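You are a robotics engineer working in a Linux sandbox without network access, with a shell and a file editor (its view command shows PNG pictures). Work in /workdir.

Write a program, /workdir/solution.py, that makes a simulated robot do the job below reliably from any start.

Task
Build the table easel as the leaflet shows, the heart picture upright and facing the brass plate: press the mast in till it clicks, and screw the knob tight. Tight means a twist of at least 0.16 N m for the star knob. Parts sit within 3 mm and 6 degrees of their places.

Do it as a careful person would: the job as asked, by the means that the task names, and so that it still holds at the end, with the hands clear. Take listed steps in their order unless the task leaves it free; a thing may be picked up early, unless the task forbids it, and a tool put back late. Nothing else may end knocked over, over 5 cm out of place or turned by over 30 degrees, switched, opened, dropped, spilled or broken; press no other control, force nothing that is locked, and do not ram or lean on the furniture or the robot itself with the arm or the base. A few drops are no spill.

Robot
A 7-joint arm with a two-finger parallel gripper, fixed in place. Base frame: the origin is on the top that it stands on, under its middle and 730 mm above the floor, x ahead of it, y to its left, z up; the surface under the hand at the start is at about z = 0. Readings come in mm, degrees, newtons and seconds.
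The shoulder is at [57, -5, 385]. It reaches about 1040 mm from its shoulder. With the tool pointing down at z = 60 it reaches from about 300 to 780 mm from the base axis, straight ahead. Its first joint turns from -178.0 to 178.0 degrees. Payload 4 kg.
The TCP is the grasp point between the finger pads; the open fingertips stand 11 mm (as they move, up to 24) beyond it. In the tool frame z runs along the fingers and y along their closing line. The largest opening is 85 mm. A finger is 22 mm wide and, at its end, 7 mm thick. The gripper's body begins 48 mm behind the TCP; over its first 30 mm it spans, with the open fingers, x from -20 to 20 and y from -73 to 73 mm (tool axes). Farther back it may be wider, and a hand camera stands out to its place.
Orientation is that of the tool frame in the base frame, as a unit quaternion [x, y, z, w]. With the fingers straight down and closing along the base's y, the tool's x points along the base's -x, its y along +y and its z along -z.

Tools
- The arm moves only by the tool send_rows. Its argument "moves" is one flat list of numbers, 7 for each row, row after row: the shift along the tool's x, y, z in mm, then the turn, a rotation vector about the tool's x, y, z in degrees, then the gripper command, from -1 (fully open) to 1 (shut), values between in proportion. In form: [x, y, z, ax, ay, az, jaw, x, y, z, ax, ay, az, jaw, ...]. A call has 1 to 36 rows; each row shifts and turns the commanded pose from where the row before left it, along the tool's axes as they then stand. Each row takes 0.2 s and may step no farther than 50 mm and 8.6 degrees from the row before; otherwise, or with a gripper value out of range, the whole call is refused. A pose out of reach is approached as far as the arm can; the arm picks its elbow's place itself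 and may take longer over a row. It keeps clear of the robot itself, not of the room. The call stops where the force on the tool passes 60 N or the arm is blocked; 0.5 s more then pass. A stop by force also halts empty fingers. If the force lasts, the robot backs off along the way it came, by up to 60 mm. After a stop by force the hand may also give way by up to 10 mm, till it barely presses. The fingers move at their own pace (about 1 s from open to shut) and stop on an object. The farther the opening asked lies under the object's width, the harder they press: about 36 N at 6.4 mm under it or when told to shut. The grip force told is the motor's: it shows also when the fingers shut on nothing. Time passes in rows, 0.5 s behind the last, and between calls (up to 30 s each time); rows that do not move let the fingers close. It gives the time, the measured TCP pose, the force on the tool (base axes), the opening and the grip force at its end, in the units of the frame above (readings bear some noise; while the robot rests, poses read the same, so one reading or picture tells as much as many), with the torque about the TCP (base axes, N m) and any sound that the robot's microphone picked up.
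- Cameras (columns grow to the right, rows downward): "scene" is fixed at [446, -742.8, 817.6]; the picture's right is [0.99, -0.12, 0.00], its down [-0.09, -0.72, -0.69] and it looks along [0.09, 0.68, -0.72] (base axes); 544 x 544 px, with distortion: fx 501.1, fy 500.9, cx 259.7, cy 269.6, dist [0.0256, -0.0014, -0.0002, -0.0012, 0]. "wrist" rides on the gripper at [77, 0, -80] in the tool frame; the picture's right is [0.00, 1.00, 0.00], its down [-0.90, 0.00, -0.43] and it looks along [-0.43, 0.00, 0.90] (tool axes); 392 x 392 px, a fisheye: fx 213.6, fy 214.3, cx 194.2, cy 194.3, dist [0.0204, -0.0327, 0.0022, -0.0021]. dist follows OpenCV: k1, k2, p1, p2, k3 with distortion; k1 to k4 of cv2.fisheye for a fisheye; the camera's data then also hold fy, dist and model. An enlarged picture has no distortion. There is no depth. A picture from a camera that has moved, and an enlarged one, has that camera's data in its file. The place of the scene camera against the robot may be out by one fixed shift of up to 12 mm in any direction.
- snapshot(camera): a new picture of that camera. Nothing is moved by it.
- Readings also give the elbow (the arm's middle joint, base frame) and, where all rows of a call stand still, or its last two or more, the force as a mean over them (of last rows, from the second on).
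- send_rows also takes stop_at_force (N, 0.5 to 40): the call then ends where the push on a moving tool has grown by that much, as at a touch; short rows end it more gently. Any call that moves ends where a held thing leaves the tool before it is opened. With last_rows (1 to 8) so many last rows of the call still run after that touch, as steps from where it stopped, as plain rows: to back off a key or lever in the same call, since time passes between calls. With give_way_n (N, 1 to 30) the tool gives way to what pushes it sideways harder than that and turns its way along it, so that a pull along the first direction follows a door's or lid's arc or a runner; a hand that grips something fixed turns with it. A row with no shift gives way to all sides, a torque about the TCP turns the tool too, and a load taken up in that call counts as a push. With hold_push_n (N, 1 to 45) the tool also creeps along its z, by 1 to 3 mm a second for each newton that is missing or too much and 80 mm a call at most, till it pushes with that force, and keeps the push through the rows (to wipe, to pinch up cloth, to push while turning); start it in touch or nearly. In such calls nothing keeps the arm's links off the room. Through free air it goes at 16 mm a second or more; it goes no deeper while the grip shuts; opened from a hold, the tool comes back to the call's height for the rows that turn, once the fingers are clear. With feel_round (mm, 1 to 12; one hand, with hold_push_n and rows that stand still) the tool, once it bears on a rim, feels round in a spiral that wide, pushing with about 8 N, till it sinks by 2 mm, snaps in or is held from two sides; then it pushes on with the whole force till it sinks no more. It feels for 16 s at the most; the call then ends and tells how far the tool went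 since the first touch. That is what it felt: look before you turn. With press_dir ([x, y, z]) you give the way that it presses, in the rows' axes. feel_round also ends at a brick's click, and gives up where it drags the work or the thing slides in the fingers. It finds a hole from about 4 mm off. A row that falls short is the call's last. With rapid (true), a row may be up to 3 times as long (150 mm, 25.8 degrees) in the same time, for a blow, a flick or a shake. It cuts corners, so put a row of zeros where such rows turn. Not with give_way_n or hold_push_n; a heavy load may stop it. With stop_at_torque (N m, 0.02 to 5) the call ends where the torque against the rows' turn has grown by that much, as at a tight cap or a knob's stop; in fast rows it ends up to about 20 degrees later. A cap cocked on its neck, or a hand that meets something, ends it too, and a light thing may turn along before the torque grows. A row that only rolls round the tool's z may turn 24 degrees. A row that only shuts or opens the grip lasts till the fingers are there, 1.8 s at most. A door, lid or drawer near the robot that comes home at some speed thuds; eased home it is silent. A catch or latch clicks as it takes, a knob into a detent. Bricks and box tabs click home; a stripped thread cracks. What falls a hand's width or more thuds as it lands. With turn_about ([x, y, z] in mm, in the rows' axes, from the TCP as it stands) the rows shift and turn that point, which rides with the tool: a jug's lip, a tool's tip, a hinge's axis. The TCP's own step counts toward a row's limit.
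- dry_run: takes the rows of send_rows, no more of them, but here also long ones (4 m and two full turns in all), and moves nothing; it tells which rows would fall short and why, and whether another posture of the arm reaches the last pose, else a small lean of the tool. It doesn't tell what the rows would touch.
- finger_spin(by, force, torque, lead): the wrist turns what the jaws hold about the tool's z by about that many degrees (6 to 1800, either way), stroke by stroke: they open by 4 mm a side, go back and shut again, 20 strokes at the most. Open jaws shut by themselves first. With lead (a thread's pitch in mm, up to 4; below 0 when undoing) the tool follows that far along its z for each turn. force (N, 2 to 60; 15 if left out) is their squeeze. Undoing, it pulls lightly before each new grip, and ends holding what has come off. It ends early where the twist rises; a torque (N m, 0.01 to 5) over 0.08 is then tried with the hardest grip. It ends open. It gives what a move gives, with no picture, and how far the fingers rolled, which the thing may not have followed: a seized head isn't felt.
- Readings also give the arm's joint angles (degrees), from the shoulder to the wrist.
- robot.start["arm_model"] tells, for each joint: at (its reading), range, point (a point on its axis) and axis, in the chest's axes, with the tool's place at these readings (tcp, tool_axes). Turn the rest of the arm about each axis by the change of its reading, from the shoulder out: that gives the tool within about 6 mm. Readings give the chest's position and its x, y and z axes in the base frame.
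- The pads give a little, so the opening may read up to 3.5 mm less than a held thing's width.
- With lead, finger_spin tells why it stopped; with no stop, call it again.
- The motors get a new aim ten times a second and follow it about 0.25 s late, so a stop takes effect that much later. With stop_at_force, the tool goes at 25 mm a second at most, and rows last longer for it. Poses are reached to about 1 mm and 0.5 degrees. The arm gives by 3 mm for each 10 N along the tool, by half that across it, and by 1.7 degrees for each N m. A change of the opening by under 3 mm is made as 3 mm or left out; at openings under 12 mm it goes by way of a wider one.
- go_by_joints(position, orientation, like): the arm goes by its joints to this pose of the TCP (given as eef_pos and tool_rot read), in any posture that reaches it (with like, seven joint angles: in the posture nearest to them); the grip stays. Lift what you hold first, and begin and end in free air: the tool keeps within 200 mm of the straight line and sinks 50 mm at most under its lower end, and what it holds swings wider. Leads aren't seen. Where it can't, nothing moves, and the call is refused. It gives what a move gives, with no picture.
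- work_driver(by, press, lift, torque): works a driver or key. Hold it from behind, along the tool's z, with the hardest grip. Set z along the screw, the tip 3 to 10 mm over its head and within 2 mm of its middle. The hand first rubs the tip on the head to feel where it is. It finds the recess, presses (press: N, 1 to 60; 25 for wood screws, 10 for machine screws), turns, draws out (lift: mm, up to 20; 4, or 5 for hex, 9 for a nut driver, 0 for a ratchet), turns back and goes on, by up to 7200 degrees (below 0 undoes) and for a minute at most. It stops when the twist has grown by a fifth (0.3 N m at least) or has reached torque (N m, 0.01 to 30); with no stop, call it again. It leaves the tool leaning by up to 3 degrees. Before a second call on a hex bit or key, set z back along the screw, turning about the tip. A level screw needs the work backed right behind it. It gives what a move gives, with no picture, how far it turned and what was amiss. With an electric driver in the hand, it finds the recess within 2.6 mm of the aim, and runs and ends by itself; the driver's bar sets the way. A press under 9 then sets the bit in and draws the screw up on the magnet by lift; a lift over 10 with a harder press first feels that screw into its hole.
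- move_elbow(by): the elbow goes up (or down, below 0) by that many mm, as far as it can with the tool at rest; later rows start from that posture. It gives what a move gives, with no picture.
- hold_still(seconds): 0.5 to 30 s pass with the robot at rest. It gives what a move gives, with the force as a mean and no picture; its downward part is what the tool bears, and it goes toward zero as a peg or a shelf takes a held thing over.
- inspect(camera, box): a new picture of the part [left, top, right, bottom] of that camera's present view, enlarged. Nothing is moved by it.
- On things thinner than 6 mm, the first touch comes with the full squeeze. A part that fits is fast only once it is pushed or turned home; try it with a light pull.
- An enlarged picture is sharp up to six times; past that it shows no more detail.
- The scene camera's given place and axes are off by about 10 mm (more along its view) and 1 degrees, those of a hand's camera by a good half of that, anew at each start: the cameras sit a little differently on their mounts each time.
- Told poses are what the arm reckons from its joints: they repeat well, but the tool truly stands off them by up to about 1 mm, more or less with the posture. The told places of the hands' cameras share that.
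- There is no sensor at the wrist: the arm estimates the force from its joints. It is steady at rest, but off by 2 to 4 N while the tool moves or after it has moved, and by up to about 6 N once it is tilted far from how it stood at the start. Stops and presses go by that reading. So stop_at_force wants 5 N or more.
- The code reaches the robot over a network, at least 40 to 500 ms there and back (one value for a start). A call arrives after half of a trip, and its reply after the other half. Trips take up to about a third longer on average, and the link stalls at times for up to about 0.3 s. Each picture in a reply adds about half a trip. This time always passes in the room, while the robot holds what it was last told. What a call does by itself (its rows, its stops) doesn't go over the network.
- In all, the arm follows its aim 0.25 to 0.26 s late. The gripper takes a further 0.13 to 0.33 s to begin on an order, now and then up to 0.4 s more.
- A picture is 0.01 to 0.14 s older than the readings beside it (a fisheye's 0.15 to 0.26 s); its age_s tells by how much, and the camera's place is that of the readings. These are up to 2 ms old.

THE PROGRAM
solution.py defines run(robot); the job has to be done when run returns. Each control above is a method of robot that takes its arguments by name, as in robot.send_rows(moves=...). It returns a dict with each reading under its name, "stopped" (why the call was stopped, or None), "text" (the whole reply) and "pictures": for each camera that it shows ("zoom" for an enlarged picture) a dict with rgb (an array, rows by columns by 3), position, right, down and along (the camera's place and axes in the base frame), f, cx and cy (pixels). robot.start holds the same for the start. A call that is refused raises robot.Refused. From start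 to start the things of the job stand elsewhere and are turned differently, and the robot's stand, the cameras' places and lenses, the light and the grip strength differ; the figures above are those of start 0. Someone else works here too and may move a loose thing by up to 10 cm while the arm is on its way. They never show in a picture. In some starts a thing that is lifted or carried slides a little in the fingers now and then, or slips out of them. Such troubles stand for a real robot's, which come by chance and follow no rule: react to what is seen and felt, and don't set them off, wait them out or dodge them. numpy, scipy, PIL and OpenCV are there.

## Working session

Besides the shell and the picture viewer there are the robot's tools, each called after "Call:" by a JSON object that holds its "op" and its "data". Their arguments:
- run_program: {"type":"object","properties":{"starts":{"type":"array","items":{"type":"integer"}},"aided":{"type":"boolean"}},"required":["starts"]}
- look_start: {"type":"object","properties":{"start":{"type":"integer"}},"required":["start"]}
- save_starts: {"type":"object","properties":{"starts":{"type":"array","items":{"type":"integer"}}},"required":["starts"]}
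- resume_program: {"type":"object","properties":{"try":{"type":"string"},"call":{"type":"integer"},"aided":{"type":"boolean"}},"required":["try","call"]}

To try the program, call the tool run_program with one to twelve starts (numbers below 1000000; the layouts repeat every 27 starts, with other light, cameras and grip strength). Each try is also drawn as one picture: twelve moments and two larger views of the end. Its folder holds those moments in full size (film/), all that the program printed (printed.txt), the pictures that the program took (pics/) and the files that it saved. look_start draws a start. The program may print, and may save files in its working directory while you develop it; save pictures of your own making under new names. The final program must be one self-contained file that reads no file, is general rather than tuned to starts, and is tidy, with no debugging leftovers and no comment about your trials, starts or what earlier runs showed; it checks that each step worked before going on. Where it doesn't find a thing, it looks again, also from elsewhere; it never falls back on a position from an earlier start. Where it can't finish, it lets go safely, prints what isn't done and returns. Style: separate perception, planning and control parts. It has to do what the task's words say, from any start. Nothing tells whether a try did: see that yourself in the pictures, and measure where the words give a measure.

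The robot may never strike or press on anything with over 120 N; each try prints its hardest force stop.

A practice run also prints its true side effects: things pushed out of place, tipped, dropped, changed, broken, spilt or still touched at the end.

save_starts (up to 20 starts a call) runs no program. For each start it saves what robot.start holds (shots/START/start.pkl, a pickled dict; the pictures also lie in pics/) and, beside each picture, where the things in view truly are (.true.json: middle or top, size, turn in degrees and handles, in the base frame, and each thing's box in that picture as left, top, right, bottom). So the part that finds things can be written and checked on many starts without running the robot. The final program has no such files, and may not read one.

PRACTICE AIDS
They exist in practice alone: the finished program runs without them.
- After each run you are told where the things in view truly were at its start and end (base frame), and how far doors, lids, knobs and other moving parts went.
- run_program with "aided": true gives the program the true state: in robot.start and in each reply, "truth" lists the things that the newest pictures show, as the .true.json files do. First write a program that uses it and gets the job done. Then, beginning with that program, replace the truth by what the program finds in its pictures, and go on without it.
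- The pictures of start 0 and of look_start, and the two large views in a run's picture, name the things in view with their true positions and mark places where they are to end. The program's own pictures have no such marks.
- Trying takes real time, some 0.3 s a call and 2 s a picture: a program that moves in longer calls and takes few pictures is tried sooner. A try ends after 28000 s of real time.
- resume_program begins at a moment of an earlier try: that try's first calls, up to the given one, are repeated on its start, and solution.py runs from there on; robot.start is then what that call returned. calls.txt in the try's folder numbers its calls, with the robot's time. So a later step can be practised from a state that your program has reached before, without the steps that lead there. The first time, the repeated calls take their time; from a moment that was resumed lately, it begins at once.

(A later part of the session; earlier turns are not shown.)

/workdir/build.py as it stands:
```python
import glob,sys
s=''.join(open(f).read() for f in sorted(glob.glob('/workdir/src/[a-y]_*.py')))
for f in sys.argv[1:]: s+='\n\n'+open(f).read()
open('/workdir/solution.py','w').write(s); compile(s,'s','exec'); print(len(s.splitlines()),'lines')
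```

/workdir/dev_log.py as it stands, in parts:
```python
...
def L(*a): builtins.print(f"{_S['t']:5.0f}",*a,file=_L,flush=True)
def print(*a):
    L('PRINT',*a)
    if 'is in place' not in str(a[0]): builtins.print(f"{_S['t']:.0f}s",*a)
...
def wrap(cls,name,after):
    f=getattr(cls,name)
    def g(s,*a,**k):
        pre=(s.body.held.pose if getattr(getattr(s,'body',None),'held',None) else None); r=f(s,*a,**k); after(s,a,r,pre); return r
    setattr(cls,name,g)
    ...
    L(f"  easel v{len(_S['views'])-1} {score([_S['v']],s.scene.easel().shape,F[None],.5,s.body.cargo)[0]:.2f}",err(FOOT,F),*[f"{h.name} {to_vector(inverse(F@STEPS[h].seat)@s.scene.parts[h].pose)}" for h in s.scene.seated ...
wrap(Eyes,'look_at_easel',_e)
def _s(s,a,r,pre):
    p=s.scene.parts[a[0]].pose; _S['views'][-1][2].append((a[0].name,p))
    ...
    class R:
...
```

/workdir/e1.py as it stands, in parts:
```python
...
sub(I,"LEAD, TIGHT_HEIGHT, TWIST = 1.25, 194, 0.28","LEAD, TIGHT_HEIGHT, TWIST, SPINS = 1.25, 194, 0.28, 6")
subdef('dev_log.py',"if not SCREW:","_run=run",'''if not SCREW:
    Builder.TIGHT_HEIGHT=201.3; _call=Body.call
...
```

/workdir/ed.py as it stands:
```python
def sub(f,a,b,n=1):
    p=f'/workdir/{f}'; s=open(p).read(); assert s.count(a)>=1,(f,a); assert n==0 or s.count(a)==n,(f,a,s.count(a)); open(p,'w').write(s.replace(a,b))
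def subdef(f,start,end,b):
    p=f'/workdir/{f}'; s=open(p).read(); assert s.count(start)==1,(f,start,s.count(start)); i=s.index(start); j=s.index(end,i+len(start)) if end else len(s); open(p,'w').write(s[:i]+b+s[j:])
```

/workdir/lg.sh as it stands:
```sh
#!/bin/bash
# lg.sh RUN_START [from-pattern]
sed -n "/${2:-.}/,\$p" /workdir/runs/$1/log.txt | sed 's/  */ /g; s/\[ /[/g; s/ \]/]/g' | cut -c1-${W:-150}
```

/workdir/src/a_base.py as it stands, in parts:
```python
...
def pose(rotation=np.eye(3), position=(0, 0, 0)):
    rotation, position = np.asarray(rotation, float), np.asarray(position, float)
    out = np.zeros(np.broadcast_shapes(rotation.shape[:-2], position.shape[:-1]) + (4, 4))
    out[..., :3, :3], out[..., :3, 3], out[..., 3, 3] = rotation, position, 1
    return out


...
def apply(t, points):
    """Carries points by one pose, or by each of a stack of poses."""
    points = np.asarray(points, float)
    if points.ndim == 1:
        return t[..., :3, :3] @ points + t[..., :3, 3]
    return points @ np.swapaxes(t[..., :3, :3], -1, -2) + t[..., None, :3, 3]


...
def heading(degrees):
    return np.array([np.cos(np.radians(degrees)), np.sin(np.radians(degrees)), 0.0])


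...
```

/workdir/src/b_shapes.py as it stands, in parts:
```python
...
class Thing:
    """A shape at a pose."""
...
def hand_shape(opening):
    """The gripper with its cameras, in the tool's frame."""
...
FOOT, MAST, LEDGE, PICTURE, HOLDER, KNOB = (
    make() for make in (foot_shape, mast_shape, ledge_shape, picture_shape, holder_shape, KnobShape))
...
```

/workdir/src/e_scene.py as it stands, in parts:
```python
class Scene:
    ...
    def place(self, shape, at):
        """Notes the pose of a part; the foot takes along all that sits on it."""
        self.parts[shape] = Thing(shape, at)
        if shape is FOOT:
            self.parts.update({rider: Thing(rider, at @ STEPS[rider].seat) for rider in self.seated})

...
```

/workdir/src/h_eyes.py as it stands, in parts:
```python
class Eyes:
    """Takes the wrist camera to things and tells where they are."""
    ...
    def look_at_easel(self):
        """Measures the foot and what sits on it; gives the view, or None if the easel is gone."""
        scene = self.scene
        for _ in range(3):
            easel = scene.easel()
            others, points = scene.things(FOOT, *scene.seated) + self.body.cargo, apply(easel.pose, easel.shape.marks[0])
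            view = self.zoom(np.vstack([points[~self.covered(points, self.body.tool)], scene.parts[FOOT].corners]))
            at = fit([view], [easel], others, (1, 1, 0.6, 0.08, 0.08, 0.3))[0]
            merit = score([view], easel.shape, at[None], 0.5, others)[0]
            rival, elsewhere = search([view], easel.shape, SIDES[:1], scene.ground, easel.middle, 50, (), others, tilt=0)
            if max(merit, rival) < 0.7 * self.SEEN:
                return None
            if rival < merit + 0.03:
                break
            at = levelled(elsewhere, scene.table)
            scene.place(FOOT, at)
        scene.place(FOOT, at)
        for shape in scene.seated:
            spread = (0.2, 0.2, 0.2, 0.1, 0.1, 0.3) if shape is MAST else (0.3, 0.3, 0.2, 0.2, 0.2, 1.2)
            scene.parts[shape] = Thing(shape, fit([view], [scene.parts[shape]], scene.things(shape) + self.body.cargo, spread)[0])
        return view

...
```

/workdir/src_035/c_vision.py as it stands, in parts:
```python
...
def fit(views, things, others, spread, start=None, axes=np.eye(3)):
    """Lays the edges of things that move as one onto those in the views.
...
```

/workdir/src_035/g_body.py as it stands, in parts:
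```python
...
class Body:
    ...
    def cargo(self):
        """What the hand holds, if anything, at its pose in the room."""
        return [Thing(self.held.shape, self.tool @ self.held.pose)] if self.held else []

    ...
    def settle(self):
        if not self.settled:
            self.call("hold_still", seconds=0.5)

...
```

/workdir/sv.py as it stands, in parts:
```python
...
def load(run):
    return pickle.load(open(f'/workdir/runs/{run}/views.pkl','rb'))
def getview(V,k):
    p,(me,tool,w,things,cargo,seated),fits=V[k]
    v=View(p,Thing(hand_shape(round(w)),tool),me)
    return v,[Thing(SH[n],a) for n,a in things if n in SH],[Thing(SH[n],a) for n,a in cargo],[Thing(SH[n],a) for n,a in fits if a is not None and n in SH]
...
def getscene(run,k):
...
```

View /workdir/v/sv.png

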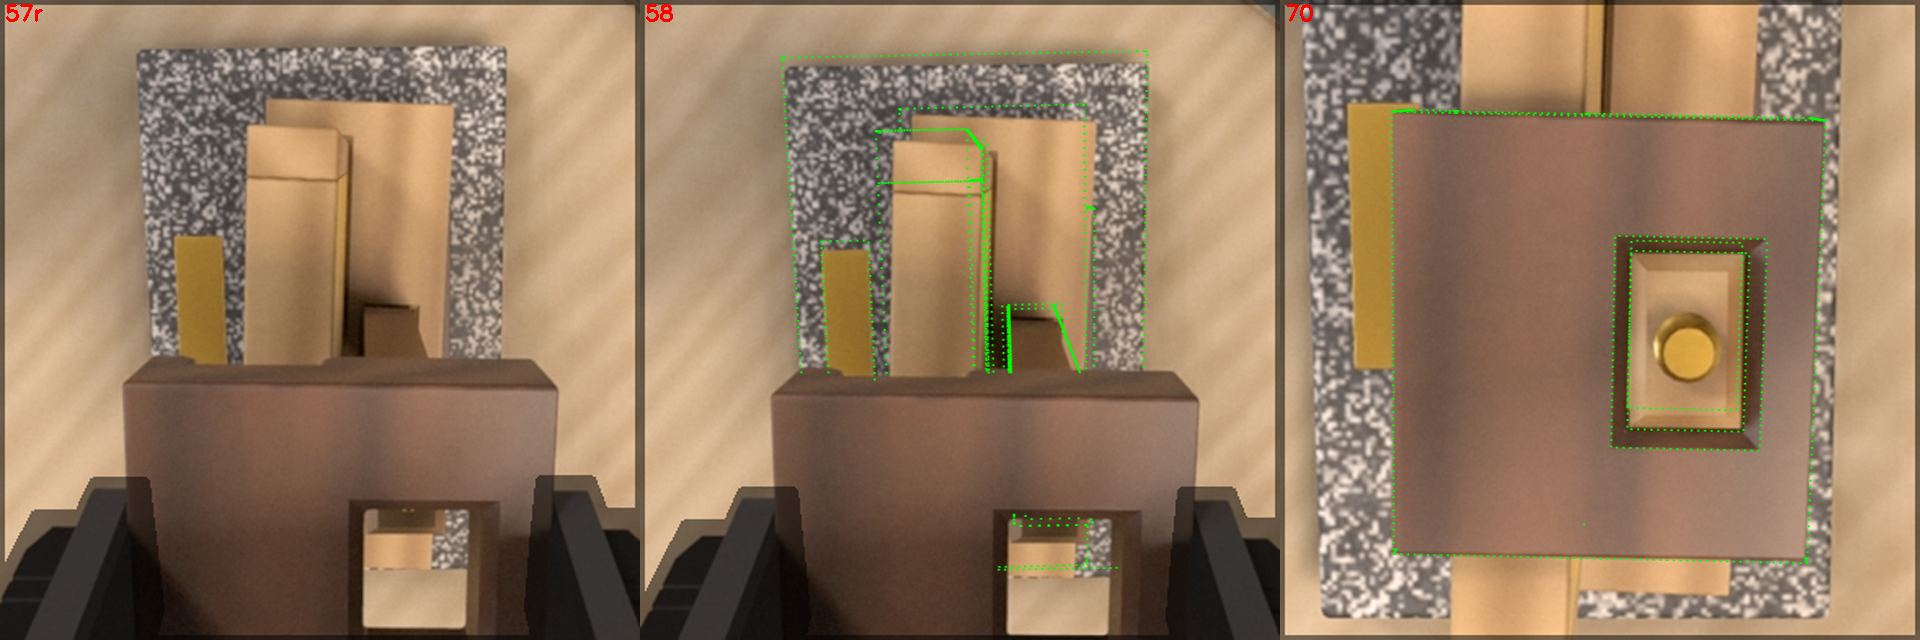

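```bash
cd /workdir && export OMP_NUM_THREADS=1 OPENBLAS_NUM_THREADS=1 && cat > t42.py <<'E'
# offline: look_at_easel on logged views, from the logged belief and from one that is 5 mm off
from sv import *
import glob,re,types,lib
rng=np.random.default_rng(0); R=collections.defaultdict(list)
runs=[d[5:] for d in sorted(glob.glob('runs/035_start*')+glob.glob('runs/021_start*'))][int(sys.argv[1])::int(sys.argv[2])]
for run in runs:
    try: V=load(run); log=open(f'runs/{run}/log.txt').read()
    except Exception: continue
    for k in [int(k) for k in re.findall(r'easel v(\d+) ',log)][:12]:
        if k and not V[k-1][2] and np.allclose(V[k-1][1][1],V[k][1][1]): k-=1
        p,(me,tool,w,things,cargo,seated),fits=V[k]
        if not cargo: continue
        truth=seated[1].get('easel foot')
        for off in (0,5):
            sc,tool,w,cargo_=getscene(run,k); before=sc.parts[FOOT].pose
            if np.linalg.norm(apply(before,FOOT.middle)-truth['centre'])>3: break
            sc.place(FOOT,pose(position=off*heading(rng.uniform(0,360)))@before)
            e=Eyes.__new__(Eyes); e.scene=sc; e.mount=me; e.body=types.SimpleNamespace(tool=tool,hand=Thing(hand_shape(round(w)),tool),cargo=cargo_)
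            e.zoom=lambda *a:getview(V,k)[0]
            v=e.look_at_easel(); top=lambda T:apply(T,(0,20,190))[:2]
            err=np.linalg.norm(top(sc.parts[FOOT].pose)-top(before))
            R[off].append(-1 if v is None else err)
            if v is None or err>2: print(run,k,cargo[0][0],'off',off,None if v is None else round(err,1),flush=True)
for o,v in R.items(): v=np.array(v); print(o,len(v),'none',(v<0).sum(),'>2',(v>2).sum(),'median',np.median(v).round(2),'p90',np.percentile(v,90).round(2))
E
cp -r src src_tmp; python3 - <<'E'
from ed import *
sub('src/h_eyes.py','''            at = fit([view], [easel], others, (1, 1, 0.6, 0.08, 0.08, 0.3))[0]
''','''            view.settle(self.mount, view.hand, *self.body.cargo)
            at = fit([view], [easel], others, (1, 1, 0.6, 0.08, 0.08, 0.3))[0]
''')
E
(SRC=src_tmp timeout 570 python3 t42.py 0 1 > o1.txt &); timeout 570 python3 t42.py 0 1; sleep 3; echo old; cat o1.txt
```

```text
035_start72 37 top holder off 5 4.8
035_start74 51 ledge off 0 None
035_start74 51 ledge off 5 None
035_start74 59 ledge off 0 None
035_start74 59 ledge off 5 None
035_start74 67 ledge off 0 None
035_start74 67 ledge off 5 None
035_start74 75 ledge off 0 None
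035_start74 75 ledge off 5 None
035_start74 83 ledge off 0 None
035_start74 83 ledge off 5 None
035_start74 91 ledge off 0 None
035_start74 91 ledge off 5 None
035_start74 99 ledge off 0 None
035_start74 99 ledge off 5 None
035_start74 107 ledge off 0 None
035_start74 107 ledge off 5 None
035_start74 115 ledge off 0 None
035_start74 115 ledge off 5 None
035_start74 123 ledge off 0 None
035_start74 123 ledge off 5 None
0 99 none 10 >2 0 median 0.54 p90 1.03
5 99 none 10 >2 1 median 0.52 p90 1.16
old
035_start72 37 top holder off 5 4.9
035_start74 51 ledge off 0 None
035_start74 51 ledge off 5 None
035_start74 59 ledge off 0 None
035_start74 59 ledge off 5 None
035_start74 67 ledge off 0 None
035_start74 67 ledge off 5 None
035_start74 75 ledge off 0 None
035_start74 75 ledge off 5 None
035_start74 83 ledge off 0 None
035_start74 83 ledge off 5 None
035_start74 91 ledge off 0 None
035_start74 91 ledge off 5 None
035_start74 99 ledge off 0 None
035_start74 99 ledge off 5 None
035_start74 107 ledge off 0 None
035_start74 107 ledge off 5 None
035_start74 115 ledge off 0 None
035_start74 115 ledge off 5 None
035_start74 123 ledge off 0 None
035_start74 123 ledge off 5 None
035_start76 57 top holder off 0 4.2
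035_start76 57 top holder off 5 3.9
0 99 none 10 >2 1 median 0.53 p90 1.06
5 99 none 10 >2 2 median 0.52 p90 1.15
```

```bash
cd /workdir && rm -rf src_tmp && python3 - <<'E'
from ed import *
sub('dev_log.py',"wrap(Eyes,'look_at_easel',_e)","wrap(Eyes,'look_at_easel',_e)\nwrap(Eyes,'look_past_cargo',lambda s,a,r,p:L('  PEEP',r))")
E
python3 build.py dev_log.py && cp -r src src_036
```

```text
2397 lines
```

Call:
{"op": "run_program", "data": {"starts": [69,74,81,82,83,84,85,86,87,88,89,90], "aided": true}}

```text
start 69: the program ran to its end; ended at 624 s after 197 calls; force stops 0; side effects: none; picture: runs/036_start69/film.png
truly, at the start (base frame, mm): easel foot middle [361.0, 311.0, 26.0], turned -18.0 degrees; easel ledge middle [560.0, 260.0, 18.0], turned -47.0 degrees; heart picture middle [73.0, 476.0, 68.0], turned -179.0 degrees; top holder middle [29.0, 397.0, 18.0], turned -139.0 degrees; easel mast middle [648.0, 419.0, 95.0], turned 161.0 degrees; star knob middle [767.0, 333.0, 20.0], turned -121.0 degrees; picture board middle [54.0, 396.0, 15.0], turned -179.0 degrees
truly, at the end (base frame, mm): easel foot middle [361.0, 311.0, 26.0], turned -18.0 degrees; easel ledge middle [365.0, 320.0, 61.0], turned -18.0 degrees; heart picture middle [361.0, 309.0, 123.0], turned -18.0 degrees; top holder middle [365.0, 320.0, 184.0], turned -18.0 degrees; easel mast middle [368.0, 330.0, 116.0], turned 162.0 degrees; star knob middle [368.0, 330.0, 204.0], turned -135.0 degrees; easel leaflet middle [435.0, 36.0, 133.0], turned -172.0 degrees; mast board middle [653.0, 338.0, 17.0], turned 161.0 degrees; picture board middle [54.0, 396.0, 15.0], turned -179.0 degrees
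292s The top holder: the hand met something on the way to it.

start 74: the program ran to its end; ended at 652 s after 180 calls; force stops 0; side effects: none; picture: runs/036_start74/film.png
truly, at the start (base frame, mm): easel foot middle [519.0, 85.0, 26.0], turned -92.0 degrees; easel ledge middle [206.0, -86.0, 18.0], turned 155.0 degrees; heart picture middle [750.0, 209.0, 68.0], turned 49.0 degrees; top holder middle [657.0, 332.0, 18.0], turned -158.0 degrees; easel mast middle [339.0, -173.0, 95.0], turned 47.0 degrees; star knob middle [310.0, -297.0, 11.0], turned -81.0 degrees; mast board middle [264.0, -144.0, 17.0], turned 47.0 degrees
truly, at the end (base frame, mm): easel foot middle [520.0, 85.0, 26.0], turned -92.0 degrees; easel ledge middle [529.0, 84.0, 61.0], turned -92.0 degrees; heart picture middle [517.0, 85.0, 123.0], turned -92.0 degrees; top holder middle [529.0, 84.0, 184.0], turned -93.0 degrees; easel mast middle [539.0, 84.0, 116.0], turned 87.0 degrees; star knob middle [539.0, 84.0, 204.0], turned -90.0 degrees; picture board middle [703.0, 276.0, 15.0], turned 49.0 degrees; easel leaflet middle [257.0, 271.0, 133.0], turned 46.0 degrees

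start 81: the program ran to its end; ended at 589 s after 189 calls; force stops 0; side effects: none; picture: runs/036_start81/film.png
truly, at the start (base frame, mm): easel foot middle [472.0, -79.0, 26.0], turned -122.0 degrees; easel ledge middle [200.0, -223.0, 18.0], turned -166.0 degrees; heart picture middle [749.0, 106.0, 68.0], turned 40.0 degrees; top holder middle [624.0, 92.0, 18.0], turned 37.0 degrees; easel mast middle [333.0, -258.0, 95.0], turned 55.0 degrees; star knob middle [296.0, -329.0, 20.0], turned 1.0 degrees; mast board middle [254.0, -240.0, 17.0], turned 55.0 degrees
truly, at the end (base frame, mm): easel foot middle [472.0, -79.0, 26.0], turned -122.0 degrees; easel ledge middle [480.0, -83.0, 61.0], turned -122.0 degrees; heart picture middle [470.0, -77.0, 123.0], turned -122.0 degrees; top holder middle [480.0, -84.0, 184.0], turned -122.0 degrees; easel mast middle [489.0, -89.0, 116.0], turned 58.0 degrees; star knob middle [489.0, -89.0, 204.0], turned 1.0 degrees; easel leaflet middle [360.0, 219.0, 133.0], turned 45.0 degrees; mast board middle [254.0, -240.0, 17.0], turned 55.0 degrees

start 82: the program ran to its end; ended at 631 s after 195 calls; force stops 0; side effects: none; picture: runs/036_start82/film.png
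truly, at the start (base frame, mm): easel foot middle [545.0, 129.0, 26.0], turned 71.0 degrees; easel ledge middle [403.0, -26.0, 18.0], turned -165.0 degrees; heart picture middle [804.0, 205.0, 68.0], turned 43.0 degrees; top holder middle [666.0, 300.0, 18.0], turned 66.0 degrees; easel mast middle [437.0, -130.0, 95.0], turned 57.0 degrees; star knob middle [383.0, -231.0, 20.0], turned -169.0 degrees; mast board middle [358.0, -114.0, 17.0], turned 57.0 degrees
truly, at the end (base frame, mm): easel foot middle [545.0, 129.0, 26.0], turned 71.0 degrees; easel ledge middle [537.0, 132.0, 61.0], turned 71.0 degrees; heart picture middle [548.0, 129.0, 123.0], turned 71.0 degrees; top holder middle [536.0, 132.0, 184.0], turned 71.0 degrees; easel mast middle [526.0, 135.0, 116.0], turned 71.0 degrees; star knob middle [526.0, 135.0, 204.0], turned -167.0 degrees; easel leaflet middle [351.0, 283.0, 133.0], turned 36.0 degrees; picture board middle [764.0, 277.0, 15.0], turned 43.0 degrees; mast board middle [358.0, -114.0, 17.0], turned 57.0 degrees
308s The top holder: it slipped out of the fingers.

start 83: the program ran to its end; ended at 599 s after 186 calls; force stops 0; side effects: none; picture: runs/036_start83/film.png
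truly, at the start (base frame, mm): easel foot middle [515.0, -12.0, 26.0], turned -83.0 degrees; easel ledge middle [339.0, -138.0, 18.0], turned -54.0 degrees; heart picture middle [748.0, 192.0, 68.0], turned 71.0 degrees; top holder middle [542.0, 235.0, 16.0], turned 21.0 degrees; easel mast middle [328.0, -253.0, 95.0], turned 33.0 degrees; star knob middle [235.0, -224.0, 20.0], turned -70.0 degrees; easel leaflet middle [286.0, 311.0, 133.0], turned 61.0 degrees; picture board middle [678.0, 237.0, 15.0], turned 71.0 degrees
truly, at the end (base frame, mm): easel foot middle [515.0, -12.0, 26.0], turned -83.0 degrees; easel ledge middle [525.0, -11.0, 61.0], turned -83.0 degrees; heart picture middle [513.0, -12.0, 123.0], turned -83.0 degrees; top holder middle [524.0, -11.0, 184.0], turned -83.0 degrees; easel mast middle [535.0, -10.0, 116.0], turned 97.0 degrees; star knob middle [535.0, -10.0, 204.0], turned -81.0 degrees; picture board middle [678.0, 237.0, 15.0], turned 71.0 degrees

start 84: the program ran to its end; ended at 614 s after 178 calls; force stops 0; side effects: none; picture: runs/036_start84/film.png
truly, at the start (base frame, mm): easel foot middle [457.0, 408.0, 26.0], turned 3.0 degrees; easel ledge middle [680.0, 267.0, 18.0], turned 14.0 degrees; heart picture middle [204.0, 399.0, 68.0], turned -178.0 degrees; top holder middle [178.0, 324.0, 18.0], turned 134.0 degrees; easel mast middle [723.0, 421.0, 95.0], turned -171.0 degrees; star knob middle [683.0, 358.0, 20.0], turned -3.0 degrees; easel leaflet middle [503.0, 51.0, 133.0], turned -175.0 degrees
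truly, at the end (base frame, mm): easel foot middle [457.0, 408.0, 26.0], turned 3.0 degrees; easel ledge middle [456.0, 417.0, 61.0], turned 3.0 degrees; heart picture middle [457.0, 405.0, 123.0], turned 3.0 degrees; top holder middle [457.0, 417.0, 184.0], turned 3.0 degrees; easel mast middle [456.0, 428.0, 116.0], turned -177.0 degrees; star knob middle [456.0, 428.0, 204.0], turned 4.0 degrees; picture board middle [187.0, 318.0, 15.0], turned -178.0 degrees; easel leaflet middle [503.0, 51.0, 133.0], turned -175.0 degrees; mast board middle [764.0, 351.0, 17.0], turned -171.0 degrees

start 85: the program ran to its end; ended at 624 s after 186 calls; force stops 0; side effects: none; picture: runs/036_start85/film.png
truly, at the start (base frame, mm): easel foot middle [499.0, -12.0, 26.0], turned -161.0 degrees; easel ledge middle [190.0, -245.0, 18.0], turned -109.0 degrees; heart picture middle [717.0, 112.0, 68.0], turned 35.0 degrees; top holder middle [711.0, 201.0, 18.0], turned 9.0 degrees; easel mast middle [329.0, -227.0, 95.0], turned 61.0 degrees; star knob middle [193.0, -96.0, 20.0], turned 15.0 degrees; easel leaflet middle [324.0, 287.0, 133.0], turned 28.0 degrees; picture board middle [688.0, 189.0, 15.0], turned 35.0 degrees
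truly, at the end (base frame, mm): easel foot middle [500.0, -14.0, 26.0], turned -163.0 degrees; easel ledge middle [503.0, -23.0, 61.0], turned -163.0 degrees; heart picture middle [500.0, -12.0, 123.0], turned -163.0 degrees; top holder middle [503.0, -23.0, 184.0], turned -163.0 degrees; easel mast middle [506.0, -33.0, 116.0], turned 17.0 degrees; star knob middle [506.0, -33.0, 204.0], turned -21.0 degrees; picture board middle [688.0, 189.0, 15.0], turned 35.0 degrees; easel leaflet middle [324.0, 287.0, 133.0], turned 28.0 degrees; mast board middle [249.0, -216.0, 17.0], turned 61.0 degrees
390s The star knob: it didn't go home.

start 86: the program ran to its end; ended at 593 s after 176 calls; force stops 0; side effects: none; picture: runs/036_start86/film.png
truly, at the start (base frame, mm): easel foot middle [586.0, 77.0, 26.0], turned 162.0 degrees; easel ledge middle [372.0, -251.0, 17.0], turned -36.0 degrees; heart picture middle [863.0, 217.0, 68.0], turned 35.0 degrees; top holder middle [687.0, 299.0, 18.0], turned 11.0 degrees; easel mast middle [492.0, -140.0, 95.0], turned 53.0 degrees; star knob middle [544.0, -142.0, 20.0], turned -168.0 degrees; easel leaflet middle [392.0, 254.0, 133.0], turned 39.0 degrees; mast board middle [414.0, -119.0, 17.0], turned 53.0 degrees
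truly, at the end (base frame, mm): easel foot middle [586.0, 77.0, 26.0], turned 162.0 degrees; easel ledge middle [584.0, 68.0, 61.0], turned 162.0 degrees; heart picture middle [588.0, 79.0, 123.0], turned 162.0 degrees; top holder middle [583.0, 68.0, 184.0], turned 162.0 degrees; easel mast middle [580.0, 58.0, 116.0], turned -18.0 degrees; star knob middle [580.0, 58.0, 204.0], turned -135.0 degrees; easel leaflet middle [392.0, 254.0, 133.0], turned 39.0 degrees; mast board middle [414.0, -118.0, 17.0], turned 53.0 degrees

start 87: the program ran to its end; ended at 627 s after 176 calls; force stops 0; side effects: none; picture: runs/036_start87/film.png
truly, at the start (base frame, mm): easel foot middle [560.0, 8.0, 26.0], turned -97.0 degrees; easel ledge middle [275.0, -209.0, 18.0], turned 17.0 degrees; heart picture middle [797.0, 187.0, 68.0], turned 56.0 degrees; top holder middle [711.0, 208.0, 18.0], turned 28.0 degrees; easel mast middle [413.0, -187.0, 95.0], turned 75.0 degrees; star knob middle [324.0, -322.0, 20.0], turned 77.0 degrees; easel leaflet middle [312.0, 271.0, 133.0], turned 60.0 degrees
truly, at the end (base frame, mm): easel foot middle [560.0, 8.0, 26.0], turned -98.0 degrees; easel ledge middle [570.0, 7.0, 61.0], turned -98.0 degrees; heart picture middle [558.0, 9.0, 123.0], turned -98.0 degrees; top holder middle [570.0, 6.0, 184.0], turned -98.0 degrees; easel mast middle [580.0, 5.0, 116.0], turned 82.0 degrees; star knob middle [580.0, 5.0, 204.0], turned 82.0 degrees; picture board middle [742.0, 248.0, 15.0], turned 56.0 degrees; easel leaflet middle [312.0, 271.0, 133.0], turned 60.0 degrees; mast board middle [333.0, -197.0, 17.0], turned 75.0 degrees

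start 88: the program ran to its end; ended at 563 s after 177 calls; force stops 0; side effects: none; picture: runs/036_start88/film.png
truly, at the start (base frame, mm): easel foot middle [501.0, 33.0, 26.0], turned 138.0 degrees; easel ledge middle [283.0, -62.0, 18.0], turned 42.0 degrees; heart picture middle [782.0, 136.0, 68.0], turned 40.0 degrees; top holder middle [661.0, 287.0, 18.0], turned -137.0 degrees; easel mast middle [375.0, -210.0, 95.0], turned 38.0 degrees; star knob middle [461.0, -214.0, 11.0], turned 7.0 degrees; mast board middle [306.0, -169.0, 17.0], turned 38.0 degrees
truly, at the end (base frame, mm): easel foot middle [501.0, 33.0, 26.0], turned 138.0 degrees; easel ledge middle [495.0, 26.0, 61.0], turned 138.0 degrees; heart picture middle [503.0, 34.0, 123.0], turned 138.0 degrees; top holder middle [495.0, 26.0, 184.0], turned 139.0 degrees; easel mast middle [488.0, 18.0, 116.0], turned -41.0 degrees; star knob middle [488.0, 18.0, 204.0], turned 20.0 degrees; easel leaflet middle [311.0, 234.0, 133.0], turned 38.0 degrees; mast board middle [310.0, -169.0, 17.0], turned 39.0 degrees; picture board middle [747.0, 210.0, 15.0], turned 40.0 degrees

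start 89: the program ran to its end; ended at 641 s after 213 calls; force stops 0; side effects: none; picture: runs/036_start89/film.png
truly, at the start (base frame, mm): easel foot middle [627.0, 44.0, 26.0], turned 165.0 degrees; easel ledge middle [416.0, -53.0, 18.0], turned 166.0 degrees; heart picture middle [836.0, 202.0, 68.0], turned 37.0 degrees; top holder middle [748.0, 235.0, 18.0], turned 173.0 degrees; easel mast middle [484.0, -153.0, 95.0], turned 54.0 degrees; star knob middle [438.0, -201.0, 20.0], turned 27.0 degrees; mast board middle [406.0, -133.0, 17.0], turned 54.0 degrees
truly, at the end (base frame, mm): easel foot middle [627.0, 44.0, 26.0], turned 165.0 degrees; easel ledge middle [625.0, 34.0, 61.0], turned 165.0 degrees; heart picture middle [628.0, 46.0, 123.0], turned 165.0 degrees; top holder middle [624.0, 35.0, 184.0], turned 165.0 degrees; easel mast middle [622.0, 24.0, 116.0], turned -15.0 degrees; star knob middle [622.0, 24.0, 204.0], turned 47.0 degrees; mast board middle [406.0, -133.0, 17.0], turned 54.0 degrees; picture board middle [803.0, 278.0, 15.0], turned 37.0 degrees; easel leaflet middle [414.0, 349.0, 133.0], turned 53.0 degrees
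168s The ledge: the hand met something on the way to it.

start 90: the program ran to its end; ended at 682 s after 209 calls; force stops 0; side effects: none; picture: runs/036_start90/film.png
truly, at the start (base frame, mm): easel foot middle [452.0, 42.0, 26.0], turned 8.0 degrees; easel ledge middle [205.0, -65.0, 18.0], turned -134.0 degrees; heart picture middle [707.0, 196.0, 68.0], turned 56.0 degrees; top holder middle [593.0, 133.0, 16.0], turned 81.0 degrees; easel mast middle [315.0, -224.0, 95.0], turned 39.0 degrees; star knob middle [378.0, -88.0, 11.0], turned -159.0 degrees; picture board middle [651.0, 257.0, 15.0], turned 56.0 degrees; easel leaflet middle [312.0, 296.0, 133.0], turned 43.0 degrees
truly, at the end (base frame, mm): easel foot middle [452.0, 42.0, 26.0], turned 8.0 degrees; easel ledge middle [451.0, 52.0, 61.0], turned 8.0 degrees; heart picture middle [453.0, 40.0, 123.0], turned 8.0 degrees; top holder middle [450.0, 52.0, 184.0], turned 8.0 degrees; easel mast middle [449.0, 62.0, 116.0], turned 8.0 degrees; star knob middle [449.0, 62.0, 204.0], turned -171.0 degrees; easel leaflet middle [312.0, 296.0, 133.0], turned 43.0 degrees; picture board middle [651.0, 257.0, 14.0], turned 56.0 degrees; mast board middle [244.0, -185.0, 17.0], turned 39.0 degrees
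```

```bash
cd /workdir; f(){ W=${4:-150} ./lg.sh $1 "$2" | grep -v "swing\|arrived\| low \|DEST" | head -$3; echo; }; f 036_start85 "holder is in place" 36;  f 036_start69 "picture is in place" 10; f 036_start89 "mast is in place" 10; grep -h PEEP runs/036*/log.txt; grep -h "spin" runs/036_start8[1-3]/log.txt | cut -c1-260
```

```text
 340 PRINT The top holder is in place.
 340 GRASP star knob [0. 0. 14.] lean 22 w32 +24
 353 search star knob n=1 v41 0.63 [191.4 -95.8 20.2] err [-1.6 0.2 0.2] yaw 2.0 tilt 0.0/0 0s
 353 GRASP star knob [0. 0. 16.5] lean 22 w32 +32
 363 grip 32.0 36.8 [1.1, -0.6, 0.6] 
 367 in hand v42 [-1.9 0.4 1.5 0.1 2.2 -3.4] 0.38 err [-2.7 2.3 0.1] yaw 5.1 tilt 2.7/0
 376 in hand v43 [0.4 0. 0.3 -1.4 2.9 3.6] 0.25 err [-2.5 1.9 -0.4] yaw 17.3 tilt 4.2/2
 376 easel v44 0.43 err [0.8 -1.1 1.9] yaw -0.8 tilt 0.4/0 mast [0.1 0.1 0. -0. 0. -0.] ledge [0. -0. 0. 0. -0. 0.1] picture [-0.2 0. 0. 0.1 0. 0.3] t
 382 line 13 6.0 off [0.5 0.3 5.6] 0.2 F [0.5 -0.8 0.8] STOP 
 386 line 3 off [-1.2 0.4 -0.] 0.1 F [1.6 -0.7 -1.6] 
 387 line 3 off [-0.4 0. 0.4] 0.2 F [-0.3 -1.4 0.8] 
 390 PRINT The star knob: it didn't go home.
 392 in hand v45 [0.1 -0.2 -0.1 1.2 0. 1.7] 0.19 err [-2.9 2.7 -0.] yaw 15.0 tilt 0.6/3
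 392 easel v46 0.43 err [0.8 -1. 2.1] yaw -0.8 tilt 0.4/0 mast [0.1 0.1 -0. -0. 0. -0.] ledge [0. -0. -0. 0. -0. 0.1] picture [-0.2 0. 0. 0.1 -0. 0.3]
 397 line 13 6.0 off [-0.4 0.4 5.8] 0.4 F [-0.2 -1.4 0.] STOP 
 400 line 8 off [0.6 2.6 0.9] 0.8 F [1.9 5.7 1.5] 
 401 line 4 off [0.9 1.9 -3.4] 0.6 F [2.9 3.4 -8.2] 
 402 line 2 off [1.2 2. -0.5] 0.7 F [2.4 3.9 -3.5] 
 407 easel v47 0.38 err [1. -0.6 1.6] yaw -0.0 tilt 0.3/0 mast [0.1 -0. -0. -0. -0. -0.1] ledge [0.1 0.2 -0.1 -0. -0. -0.5] picture [-0.2 0.3 0. 0.1 -
 407 sits v48 True [-0.2 -0.2 0.2 1.2 0.6 53.3] 0.59 err [-0.2 -0.2 1.1] yaw -2.7 tilt 1.6/0
 421 grip 32.0 37.1 [1.1, -0.7, -0.2] 
 485 spin [505.9, -33.1, 229.2] None | fingers rolled: 830.0
 548 spin [506.0, -33.1, 227.0] None | fingers rolled: 720.0
 616 spin [506.6, -33.0, 225.9] the twist at the wrist rose to the torque asked for | fingers rolled: 579.0
 620 easel v49 0.31 err [1.1 0.3 1.9] yaw -0.1 tilt 0.4/0 mast [0. 0.1 -0. -0. -0. -0.] ledge [-0. -0.2 -0. -0. 0. -0.1] picture [-0.3 0. -0. -0. 0.1 
 620 sits v50 True [0.2 0.5 0. -0.2 -1. 22.4] 0.44 err [-0.3 -0.5 2.5] yaw 0.2 tilt 0.7/0
 620 PRINT The star knob is in place.

 267 PRINT The picture is in place.
 267 GRASP top holder [0. 0. 9.] lean 0 w53 +32
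 283 search top holder n=1 v36 0.40 [28. 397.8 16.9] err [-1. 0.8 -1.1] yaw 0.0 tilt 0.0/0 1s
 283 way [470. -236. 48. -269. 156. -482. -29. -422.] 
 291 line 86 12.0 off [0.3 0.3 8.3] 0.4 F [-1.5 -0.4 2.9] STOP 
 292 PRINT The top holder: the hand met something on the way to it.
 292 GRASP top holder [0. 0. 12.] lean 15 w53 +32
 298 search top holder n=1 v37 0.21 [49.7 348.6 17.1] err [-0.3 0.6 -0.9] yaw 0.1 tilt 0.0/0 1s
 298 way [116. -38. 33. 9. 2. -130. 35. -104.] 
 298 search top holder n=1 v38 0.49 [49.8 348.6 17.] err [-0.2 0.6 -1.] yaw 0.2 tilt 0.0/0 1s

 137 PRINT The mast is in place.
 137 GRASP ledge [-50. 0. 12.] lean 15 w52.8 +32
 159 search ledge n=1 v19 0.56 [416.5 -52.5 18.] err [0.5 0.5 0.] yaw -0.1 tilt 0.0/0 1s
 159 way [866. -92. 452. 312.] 
 166 line 86 12.0 off [0.4 -1.5 5.3] 0.6 F [-0.5 -2.3 10.9] 
 168 PRINT The ledge: the hand met something on the way to it.
 168 GRASP ledge [-50. 0. 12.] lean 15 w52.8 +32
 176 search ledge n=1 v20 0.13 [393.3 -91.4 17.4] err [5.3 25.6 -0.6] yaw 0.6 tilt 0.0/0 1s
 181 search ledge n=1 v21 0.45 [389.5 -117. 17.5] err [1.5 -0. -0.5] yaw -0.4 tilt 0.0/0 3s
 189 search ledge n=1 v22 0.52 [389. -117.1 18.2] err [1. -0.1 0.2] yaw -0.3 tilt 0.0/0 2s

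  464     spin [488.4, -88.5, 231.0] None | fingers rolled: 900.0
  528     spin [487.5, -88.7, 228.1] None | fingers rolled: 760.0
  582     spin [488.5, -89.1, 227.4] the twist at the wrist rose to the torque asked for | fingers rolled: 450.0
  505     spin [526.2, 135.5, 228.3] None | fingers rolled: 900.0
  568     spin [525.9, 135.4, 226.0] None | fingers rolled: 740.0
  623     spin [526.2, 135.7, 223.5] the twist at the wrist rose to the torque asked for | fingers rolled: 451.0
  474     spin [535.2, -9.6, 229.2] None | fingers rolled: 900.0
  538     spin [534.6, -9.3, 227.6] None | fingers rolled: 790.0
  592     spin [534.7, -9.5, 226.7] the twist at the wrist rose to the torque asked for | fingers rolled: 399.0
```

View /workdir/runs/036_start85/film.png

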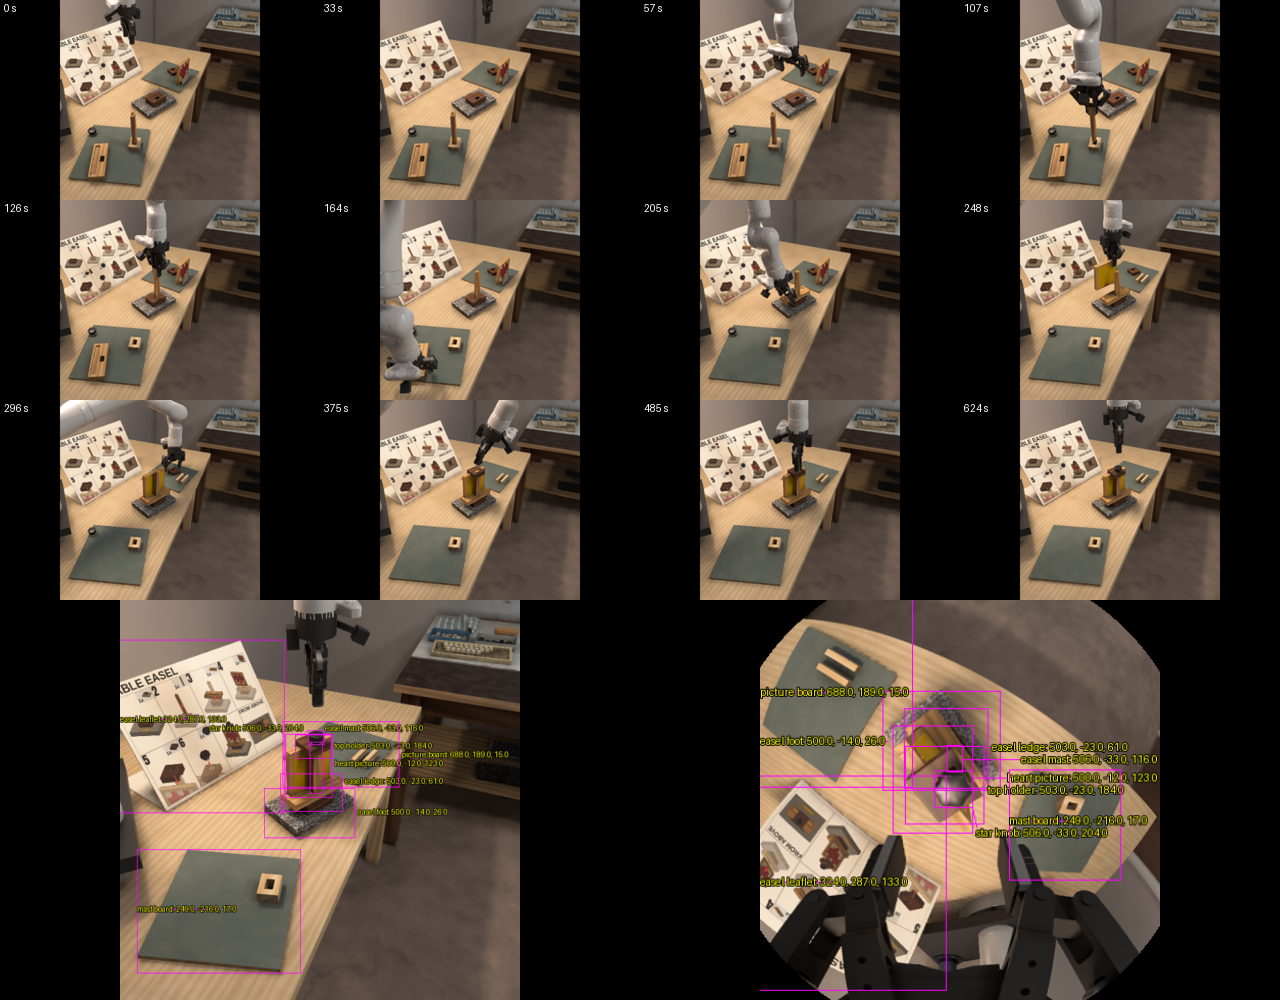

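```bash
cd /workdir && W=140 ./lg.sh 036_start85 | grep -v "swing\|arrived\| low \|DEST\|way\|n=8" | sed -n 1,62p; grep -h "mount" runs/03[56]*/log.txt | cut -c1-120 | sed 's/  */ /g' | awk '{print $0}' | sed 's/.*misfit/misfit/' | tr '\n' ';'
```

```text
 17 leaflet [[324.0, 287.0, 133.0, 28.0]] 28.614230693918806
 35 search foot n=1 v8 0.30 [505.5 -6.2 26.4] err [6.5 5.8 0.4] yaw -0.7 tilt 0.1/0 1s
 45 search foot n=1 v9 0.27 [497.3 -18.1 26.7] err [-1.7 -6.1 0.7] yaw -1.7 tilt 0.0/0 1s
 52 search foot n=1 v10 0.27 [504.2 -16.2 33.] err [5.2 -4.2 7.] yaw -0.5 tilt 1.0/0 1s
 58 search foot n=1 v11 0.31 [500.9 -18.8 27.5] err [1.9 -6.8 1.5] yaw 0.3 tilt 0.1/0 1s
 58 mount [6.4 -1.1 6.3 -0.5 0. 0.2] misfit 4.0 err [0.3 0.7 0.3] yaw -0.8 tilt 0.1/0
 58 GRASP mast [0. 0. 132.] lean 0 w14 +32
 94 search mast n=1 v12 0.50 [329.2 -224.9 95.6] err [0.2 2.1 0.6] yaw 0.4 tilt 0.0/0 1s
 103 grip 13.9 36.5 [-0.2, -0.8, 1.8] 
 107 in hand v13 [-0.6 0.7 4. 0. -0.4 0.] 0.31 err [0.7 1.6 -3.] yaw -0.4 tilt 0.5/0
 114 in hand v14 [-1.5 -0.3 -4.9 -0. 2. 0.] 0.29 err [3.2 1.6 2.5] yaw -0.3 tilt 1.9/0
 114 easel v15 0.29 err [0.4 0.5 0.6] yaw -0.7 tilt 0.0/0
 118 line 3 8.0 off [-0.6 -0.4 -0.4] 0.5 F [-1.2 0.2 -0.2] 
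 126 helix off [0. 0.3 0.4] F [0. -1.1 0.6] 
 128 in hand v16 [-0.1 0. -0.4 -0. -0.4 0.] 0.26 err [2.5 1.6 2.2] yaw 0.1 tilt 0.1/1
 130 line 25 6.0 off [0.2 -0.1 11.1] 0.2 F [0.1 0.2 1.3] STOP 
 132 line 10 22.0 off [2.5 0.8 8.7] 0.0 F [-0.6 1.2 15.8] snap
 134 line 3 off [2.4 0.8 0.6] 0.0 F [4.2 1.2 -0.7] 
 139 easel v17 0.30 err [-0.2 0.3 0.5] yaw -0.7 tilt 0.0/0
 139 sits v18 True [-2. -0.2 0.2 0.1 0.4 0.] 0.43 err [1.4 1.2 0.7] yaw 0.3 tilt 0.3/0
 139 PRINT The mast is in place.
 139 GRASP ledge [50. 0. 12.] lean 15 w52.8 +32
 156 search ledge n=1 v19 0.57 [190.3 -243.9 19.4] err [0.3 1.1 1.4] yaw -0.5 tilt 0.1/0 1s
 166 grip 53.1 36.0 [-0.8, -0.2, 0.5] 
 169 in hand v20 [-3.2 -0.2 1.9 0. -0.7 0.] 0.34 err [2. 3.7 0.5] yaw -0.8 tilt 0.3/0
 180 in hand v21 [3.5 1.3 -0.1 0. 3.3 0.] 0.51 err [0.4 0.9 2.2] yaw -0.7 tilt 2.7/2
 180 easel v22 0.34 err [-0.2 -0.3 0.7] yaw -0.8 tilt 0.1/0 mast [-0. -0.1 -0. 0. -0. -0.1]
 187 line 13 8.0 off [0.5 0.2 -0.4] 0.3 F [-1.2 -0.1 0.6] 
 195 helix off [0.2 0.2 0.3] F [-1.5 0.6 0.3] 
 196 in hand v23 [-0.4 -0. 0.4 0. -0.1 0.] 0.52 err [0.5 1.6 1.7] yaw -0.5 tilt 0.0/0
 204 line 142 6.0 off [0.3 0.5 9.7] 0.2 F [-0.5 2.6 0.5] STOP 
 207 line 85 off [-0.3 -1.8 0.7] 0.0 F [-0.7 0.2 -0.9] 
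 208 easel v24 0.23 err [-0. -0.1 0.8] yaw -0.8 tilt 0.2/0 mast [-0. -0.1 0. 0. -0. -0.1]
 208 sits v25 True [0. 0.2 0.5 -0. -0.1 0.7] 0.54 err [1. 0.7 1.3] yaw -0.1 tilt 0.2/0
 208 PRINT The ledge is in place.
 208 GRASP picture [-39. 0. 83.5] lean 0 w16 +32
 221 search picture n=1 v26 0.57 [716.7 113.2 68.8] err [-0.3 1.2 0.8] yaw -0.3 tilt 0.1/0 1s
 231 grip 15.8 37.1 [-0.8, 0.0, 0.6] 
 234 in hand v27 [-0.1 0.7 17.2 0. 1. 0.] 0.44 err [2.2 2.5 -3.1] yaw 0.4 tilt 1.2/0
 250 in hand v28 [0.3 -0. -0.8 0. -0.2 -0.] 0.33 err [-2.9 -1.6 -2.2] yaw -0.1 tilt 0.7/2
 250 easel v29 0.23 err [-0.5 -0.1 1.6] yaw -0.8 tilt 0.1/0 mast [0. -0.1 0. -0. 0. 0.] ledge [0.6 0.5 0.1 -0.1 0.1 0.6]
 256 line 2 8.0 off [0. 0.4 -0.2] 0.2 F [0.1 -0.7 0.] 
 264 helix off [-0.1 0.1 0.4] F [-1.3 -0.1 1.3] 
 265 in hand v30 [0.7 0.1 0.1 -0. 0.4 -0.] 0.36 err [-1.5 -1.4 -2.2] yaw -0.1 tilt 0.5/1
 267 line 8 6.0 off [0.3 -0.2 5.] 0.4 F [-0.3 -0.5 1.] STOP 
 276 search picture n=1 v31 0.46 [498.8 -10. 123.7] err [0.8 0. 0.7] yaw -0.6 tilt 0.2/0 1s
 276 face [-0. 0. 1.] [0.3 -0.9 0.] err [0.8 0. 0.7] yaw -0.6 tilt 0.2/0 [499.0, -12.0, 26.0] [688.0, 189.0, 15.0]
 276 easel v32 0.24 err [0.1 1. 1.7] yaw -0.8 tilt 0.1/0 mast [-0. 0. 0.1 -0. -0. -0.] ledge [0. -0.1 -0.1 0. 0. -0.1]
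 276 sits v33 True [-0.3 -0. -0.7 -0.6 0.3 0.5] 0.46 err [0.7 0.6 0.5] yaw -0.2 tilt 0.6/0
 276 PRINT The picture is in place.
 276 GRASP top holder [0. 13. 12.] lean 0 w56 +32
 288 search top holder n=1 v34 0.46 [712. 200. 18.8] err [1. -1. 0.8] yaw -0.7 tilt 0.0/0 1s
 298 grip 56.1 36.3 [0.7, -1.8, -0.7] 
 301 in hand v35 [-0.6 1.1 -0.7 -0. -0. 0.] 0.47 err [1.3 -1. 1.8] yaw 0.4 tilt 0.3/0
 317 in hand v36 [0.1 0. 1.9 0. 5.5 -0.] 0.44 err [-1.9 0.6 2.1] yaw 0.2 tilt 5.7/5
 317 easel v37 0.38 err [-0.5 -0. 1.7] yaw -0.7 tilt 0.2/0 mast [0.1 0. 0. 0. 0.1 -0.] ledge [-0.3 -0.1 -0. 0. 0. 0.1] picture [-0.2 0. -0. 
 323 line 14 8.0 off [0.5 0.1 0.1] 0.2 F [0.9 0.1 0.3] 
 331 helix off [0. -0.5 1.3] F [-0.5 3.6 1.6] 
 333 in hand v38 [-0.4 -0.1 0.4 -0. -0.6 0.] 0.51 err [-1.3 1.2 1.1] yaw 0.1 tilt 0.9/1
 335 line 19 6.0 off [-0.1 0.2 7.3] 0.5 F [-0.6 1.7 0.8] STOP 
 340 easel v39 0.31 err [0.3 -0.3 1.7] yaw -0.8 tilt 0.4/0 mast [0. 0. 0. -0. 0.1 -0.] ledge [-0.2 -0.1 -0. 0. 0. 0.1] picture [-0.2 0.1 -0.
 340 sits v40 True [0. -0.6 -0.2 -3. -0.4 -0.2] 0.56 err [-0.8 0.1 1.5] yaw 0.0 tilt 2.8/3
misfit 1.2 err [ 0.1 -0. -0.3] yaw 0.3 tilt 0.0/0;misfit 1.4 err [-0.1 -0.5 -0.5] yaw -0.0 tilt 0.0/0;misfit 1.5 err [ 0.5 -0.7 -0.6] yaw 0.3 tilt 0.1/0;misfit 1.5 err [-0.5 -0.7 -0.3] yaw -0.1 tilt 0.1/0;misfit 1.9 err [-0.1 -0.5 -0.9] yaw -0.5 tilt 0.1/0;misfit 1.4 err [-0.7 -0. -0.4] yaw -0.2 tilt 0.0/0;misfit 1.5 err [ 0.5 0.2 -0.1] yaw -0.4 tilt 0.1/0;misfit 1.3 err [-0.1 0.7 -0.7] yaw 0.4 tilt 0.0/0;misfit 2.3 err [ 0. -0.4 -1. ] yaw -0.6 tilt 0.0/0;misfit 1.9 err [ 0.5 -0.5 0.4] yaw 0.7 tilt 0.1/0;misfit 1.4 err [-0.9 -0.1 0.2] yaw 0.2 tilt 0.1/0;misfit 2.3 err [ 0.5 1.2 -0.9] yaw -0.2 tilt 0.0/0;misfit 1.6 err [-0.4 -0.7 -0.5] yaw -0.3 tilt 0.1/0;misfit 1.2 err [-0.8 0.1 0.7] yaw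 0.4 tilt 0.0/0;misfit 1.6 err [ 0.4 -0.7 0.6] yaw 0.0 tilt 0.0/0;misfit 1.5 err [-0.4 0.4 -0. ] yaw 0.2 tilt 0.1/0;misfit 1.3 err [-1. -0.4 -0.3] yaw 0.2 tilt 0.0/0;misfit 4.0 err [0.3 0.7 0.3] yaw -0.8 tilt 0.1/0;misfit 1.4 err [-0.3 -0.1 0.2] yaw 0.5 tilt 0.0/0;misfit 1.3 err [ 0.4 -0.7 -0.4] yaw -0.3 tilt 0.0/0;misfit 1.8 err [ 0.4 -0.3 0.1] yaw 0.5 tilt 0.0/0;misfit 2.7 err [ 0.4 0.5 -0.6] yaw 0.4 tilt 0.1/0;misfit 1.4 err [-0.7 -0.5 -0.7] yaw -0.4 tilt 0.1/0;
```

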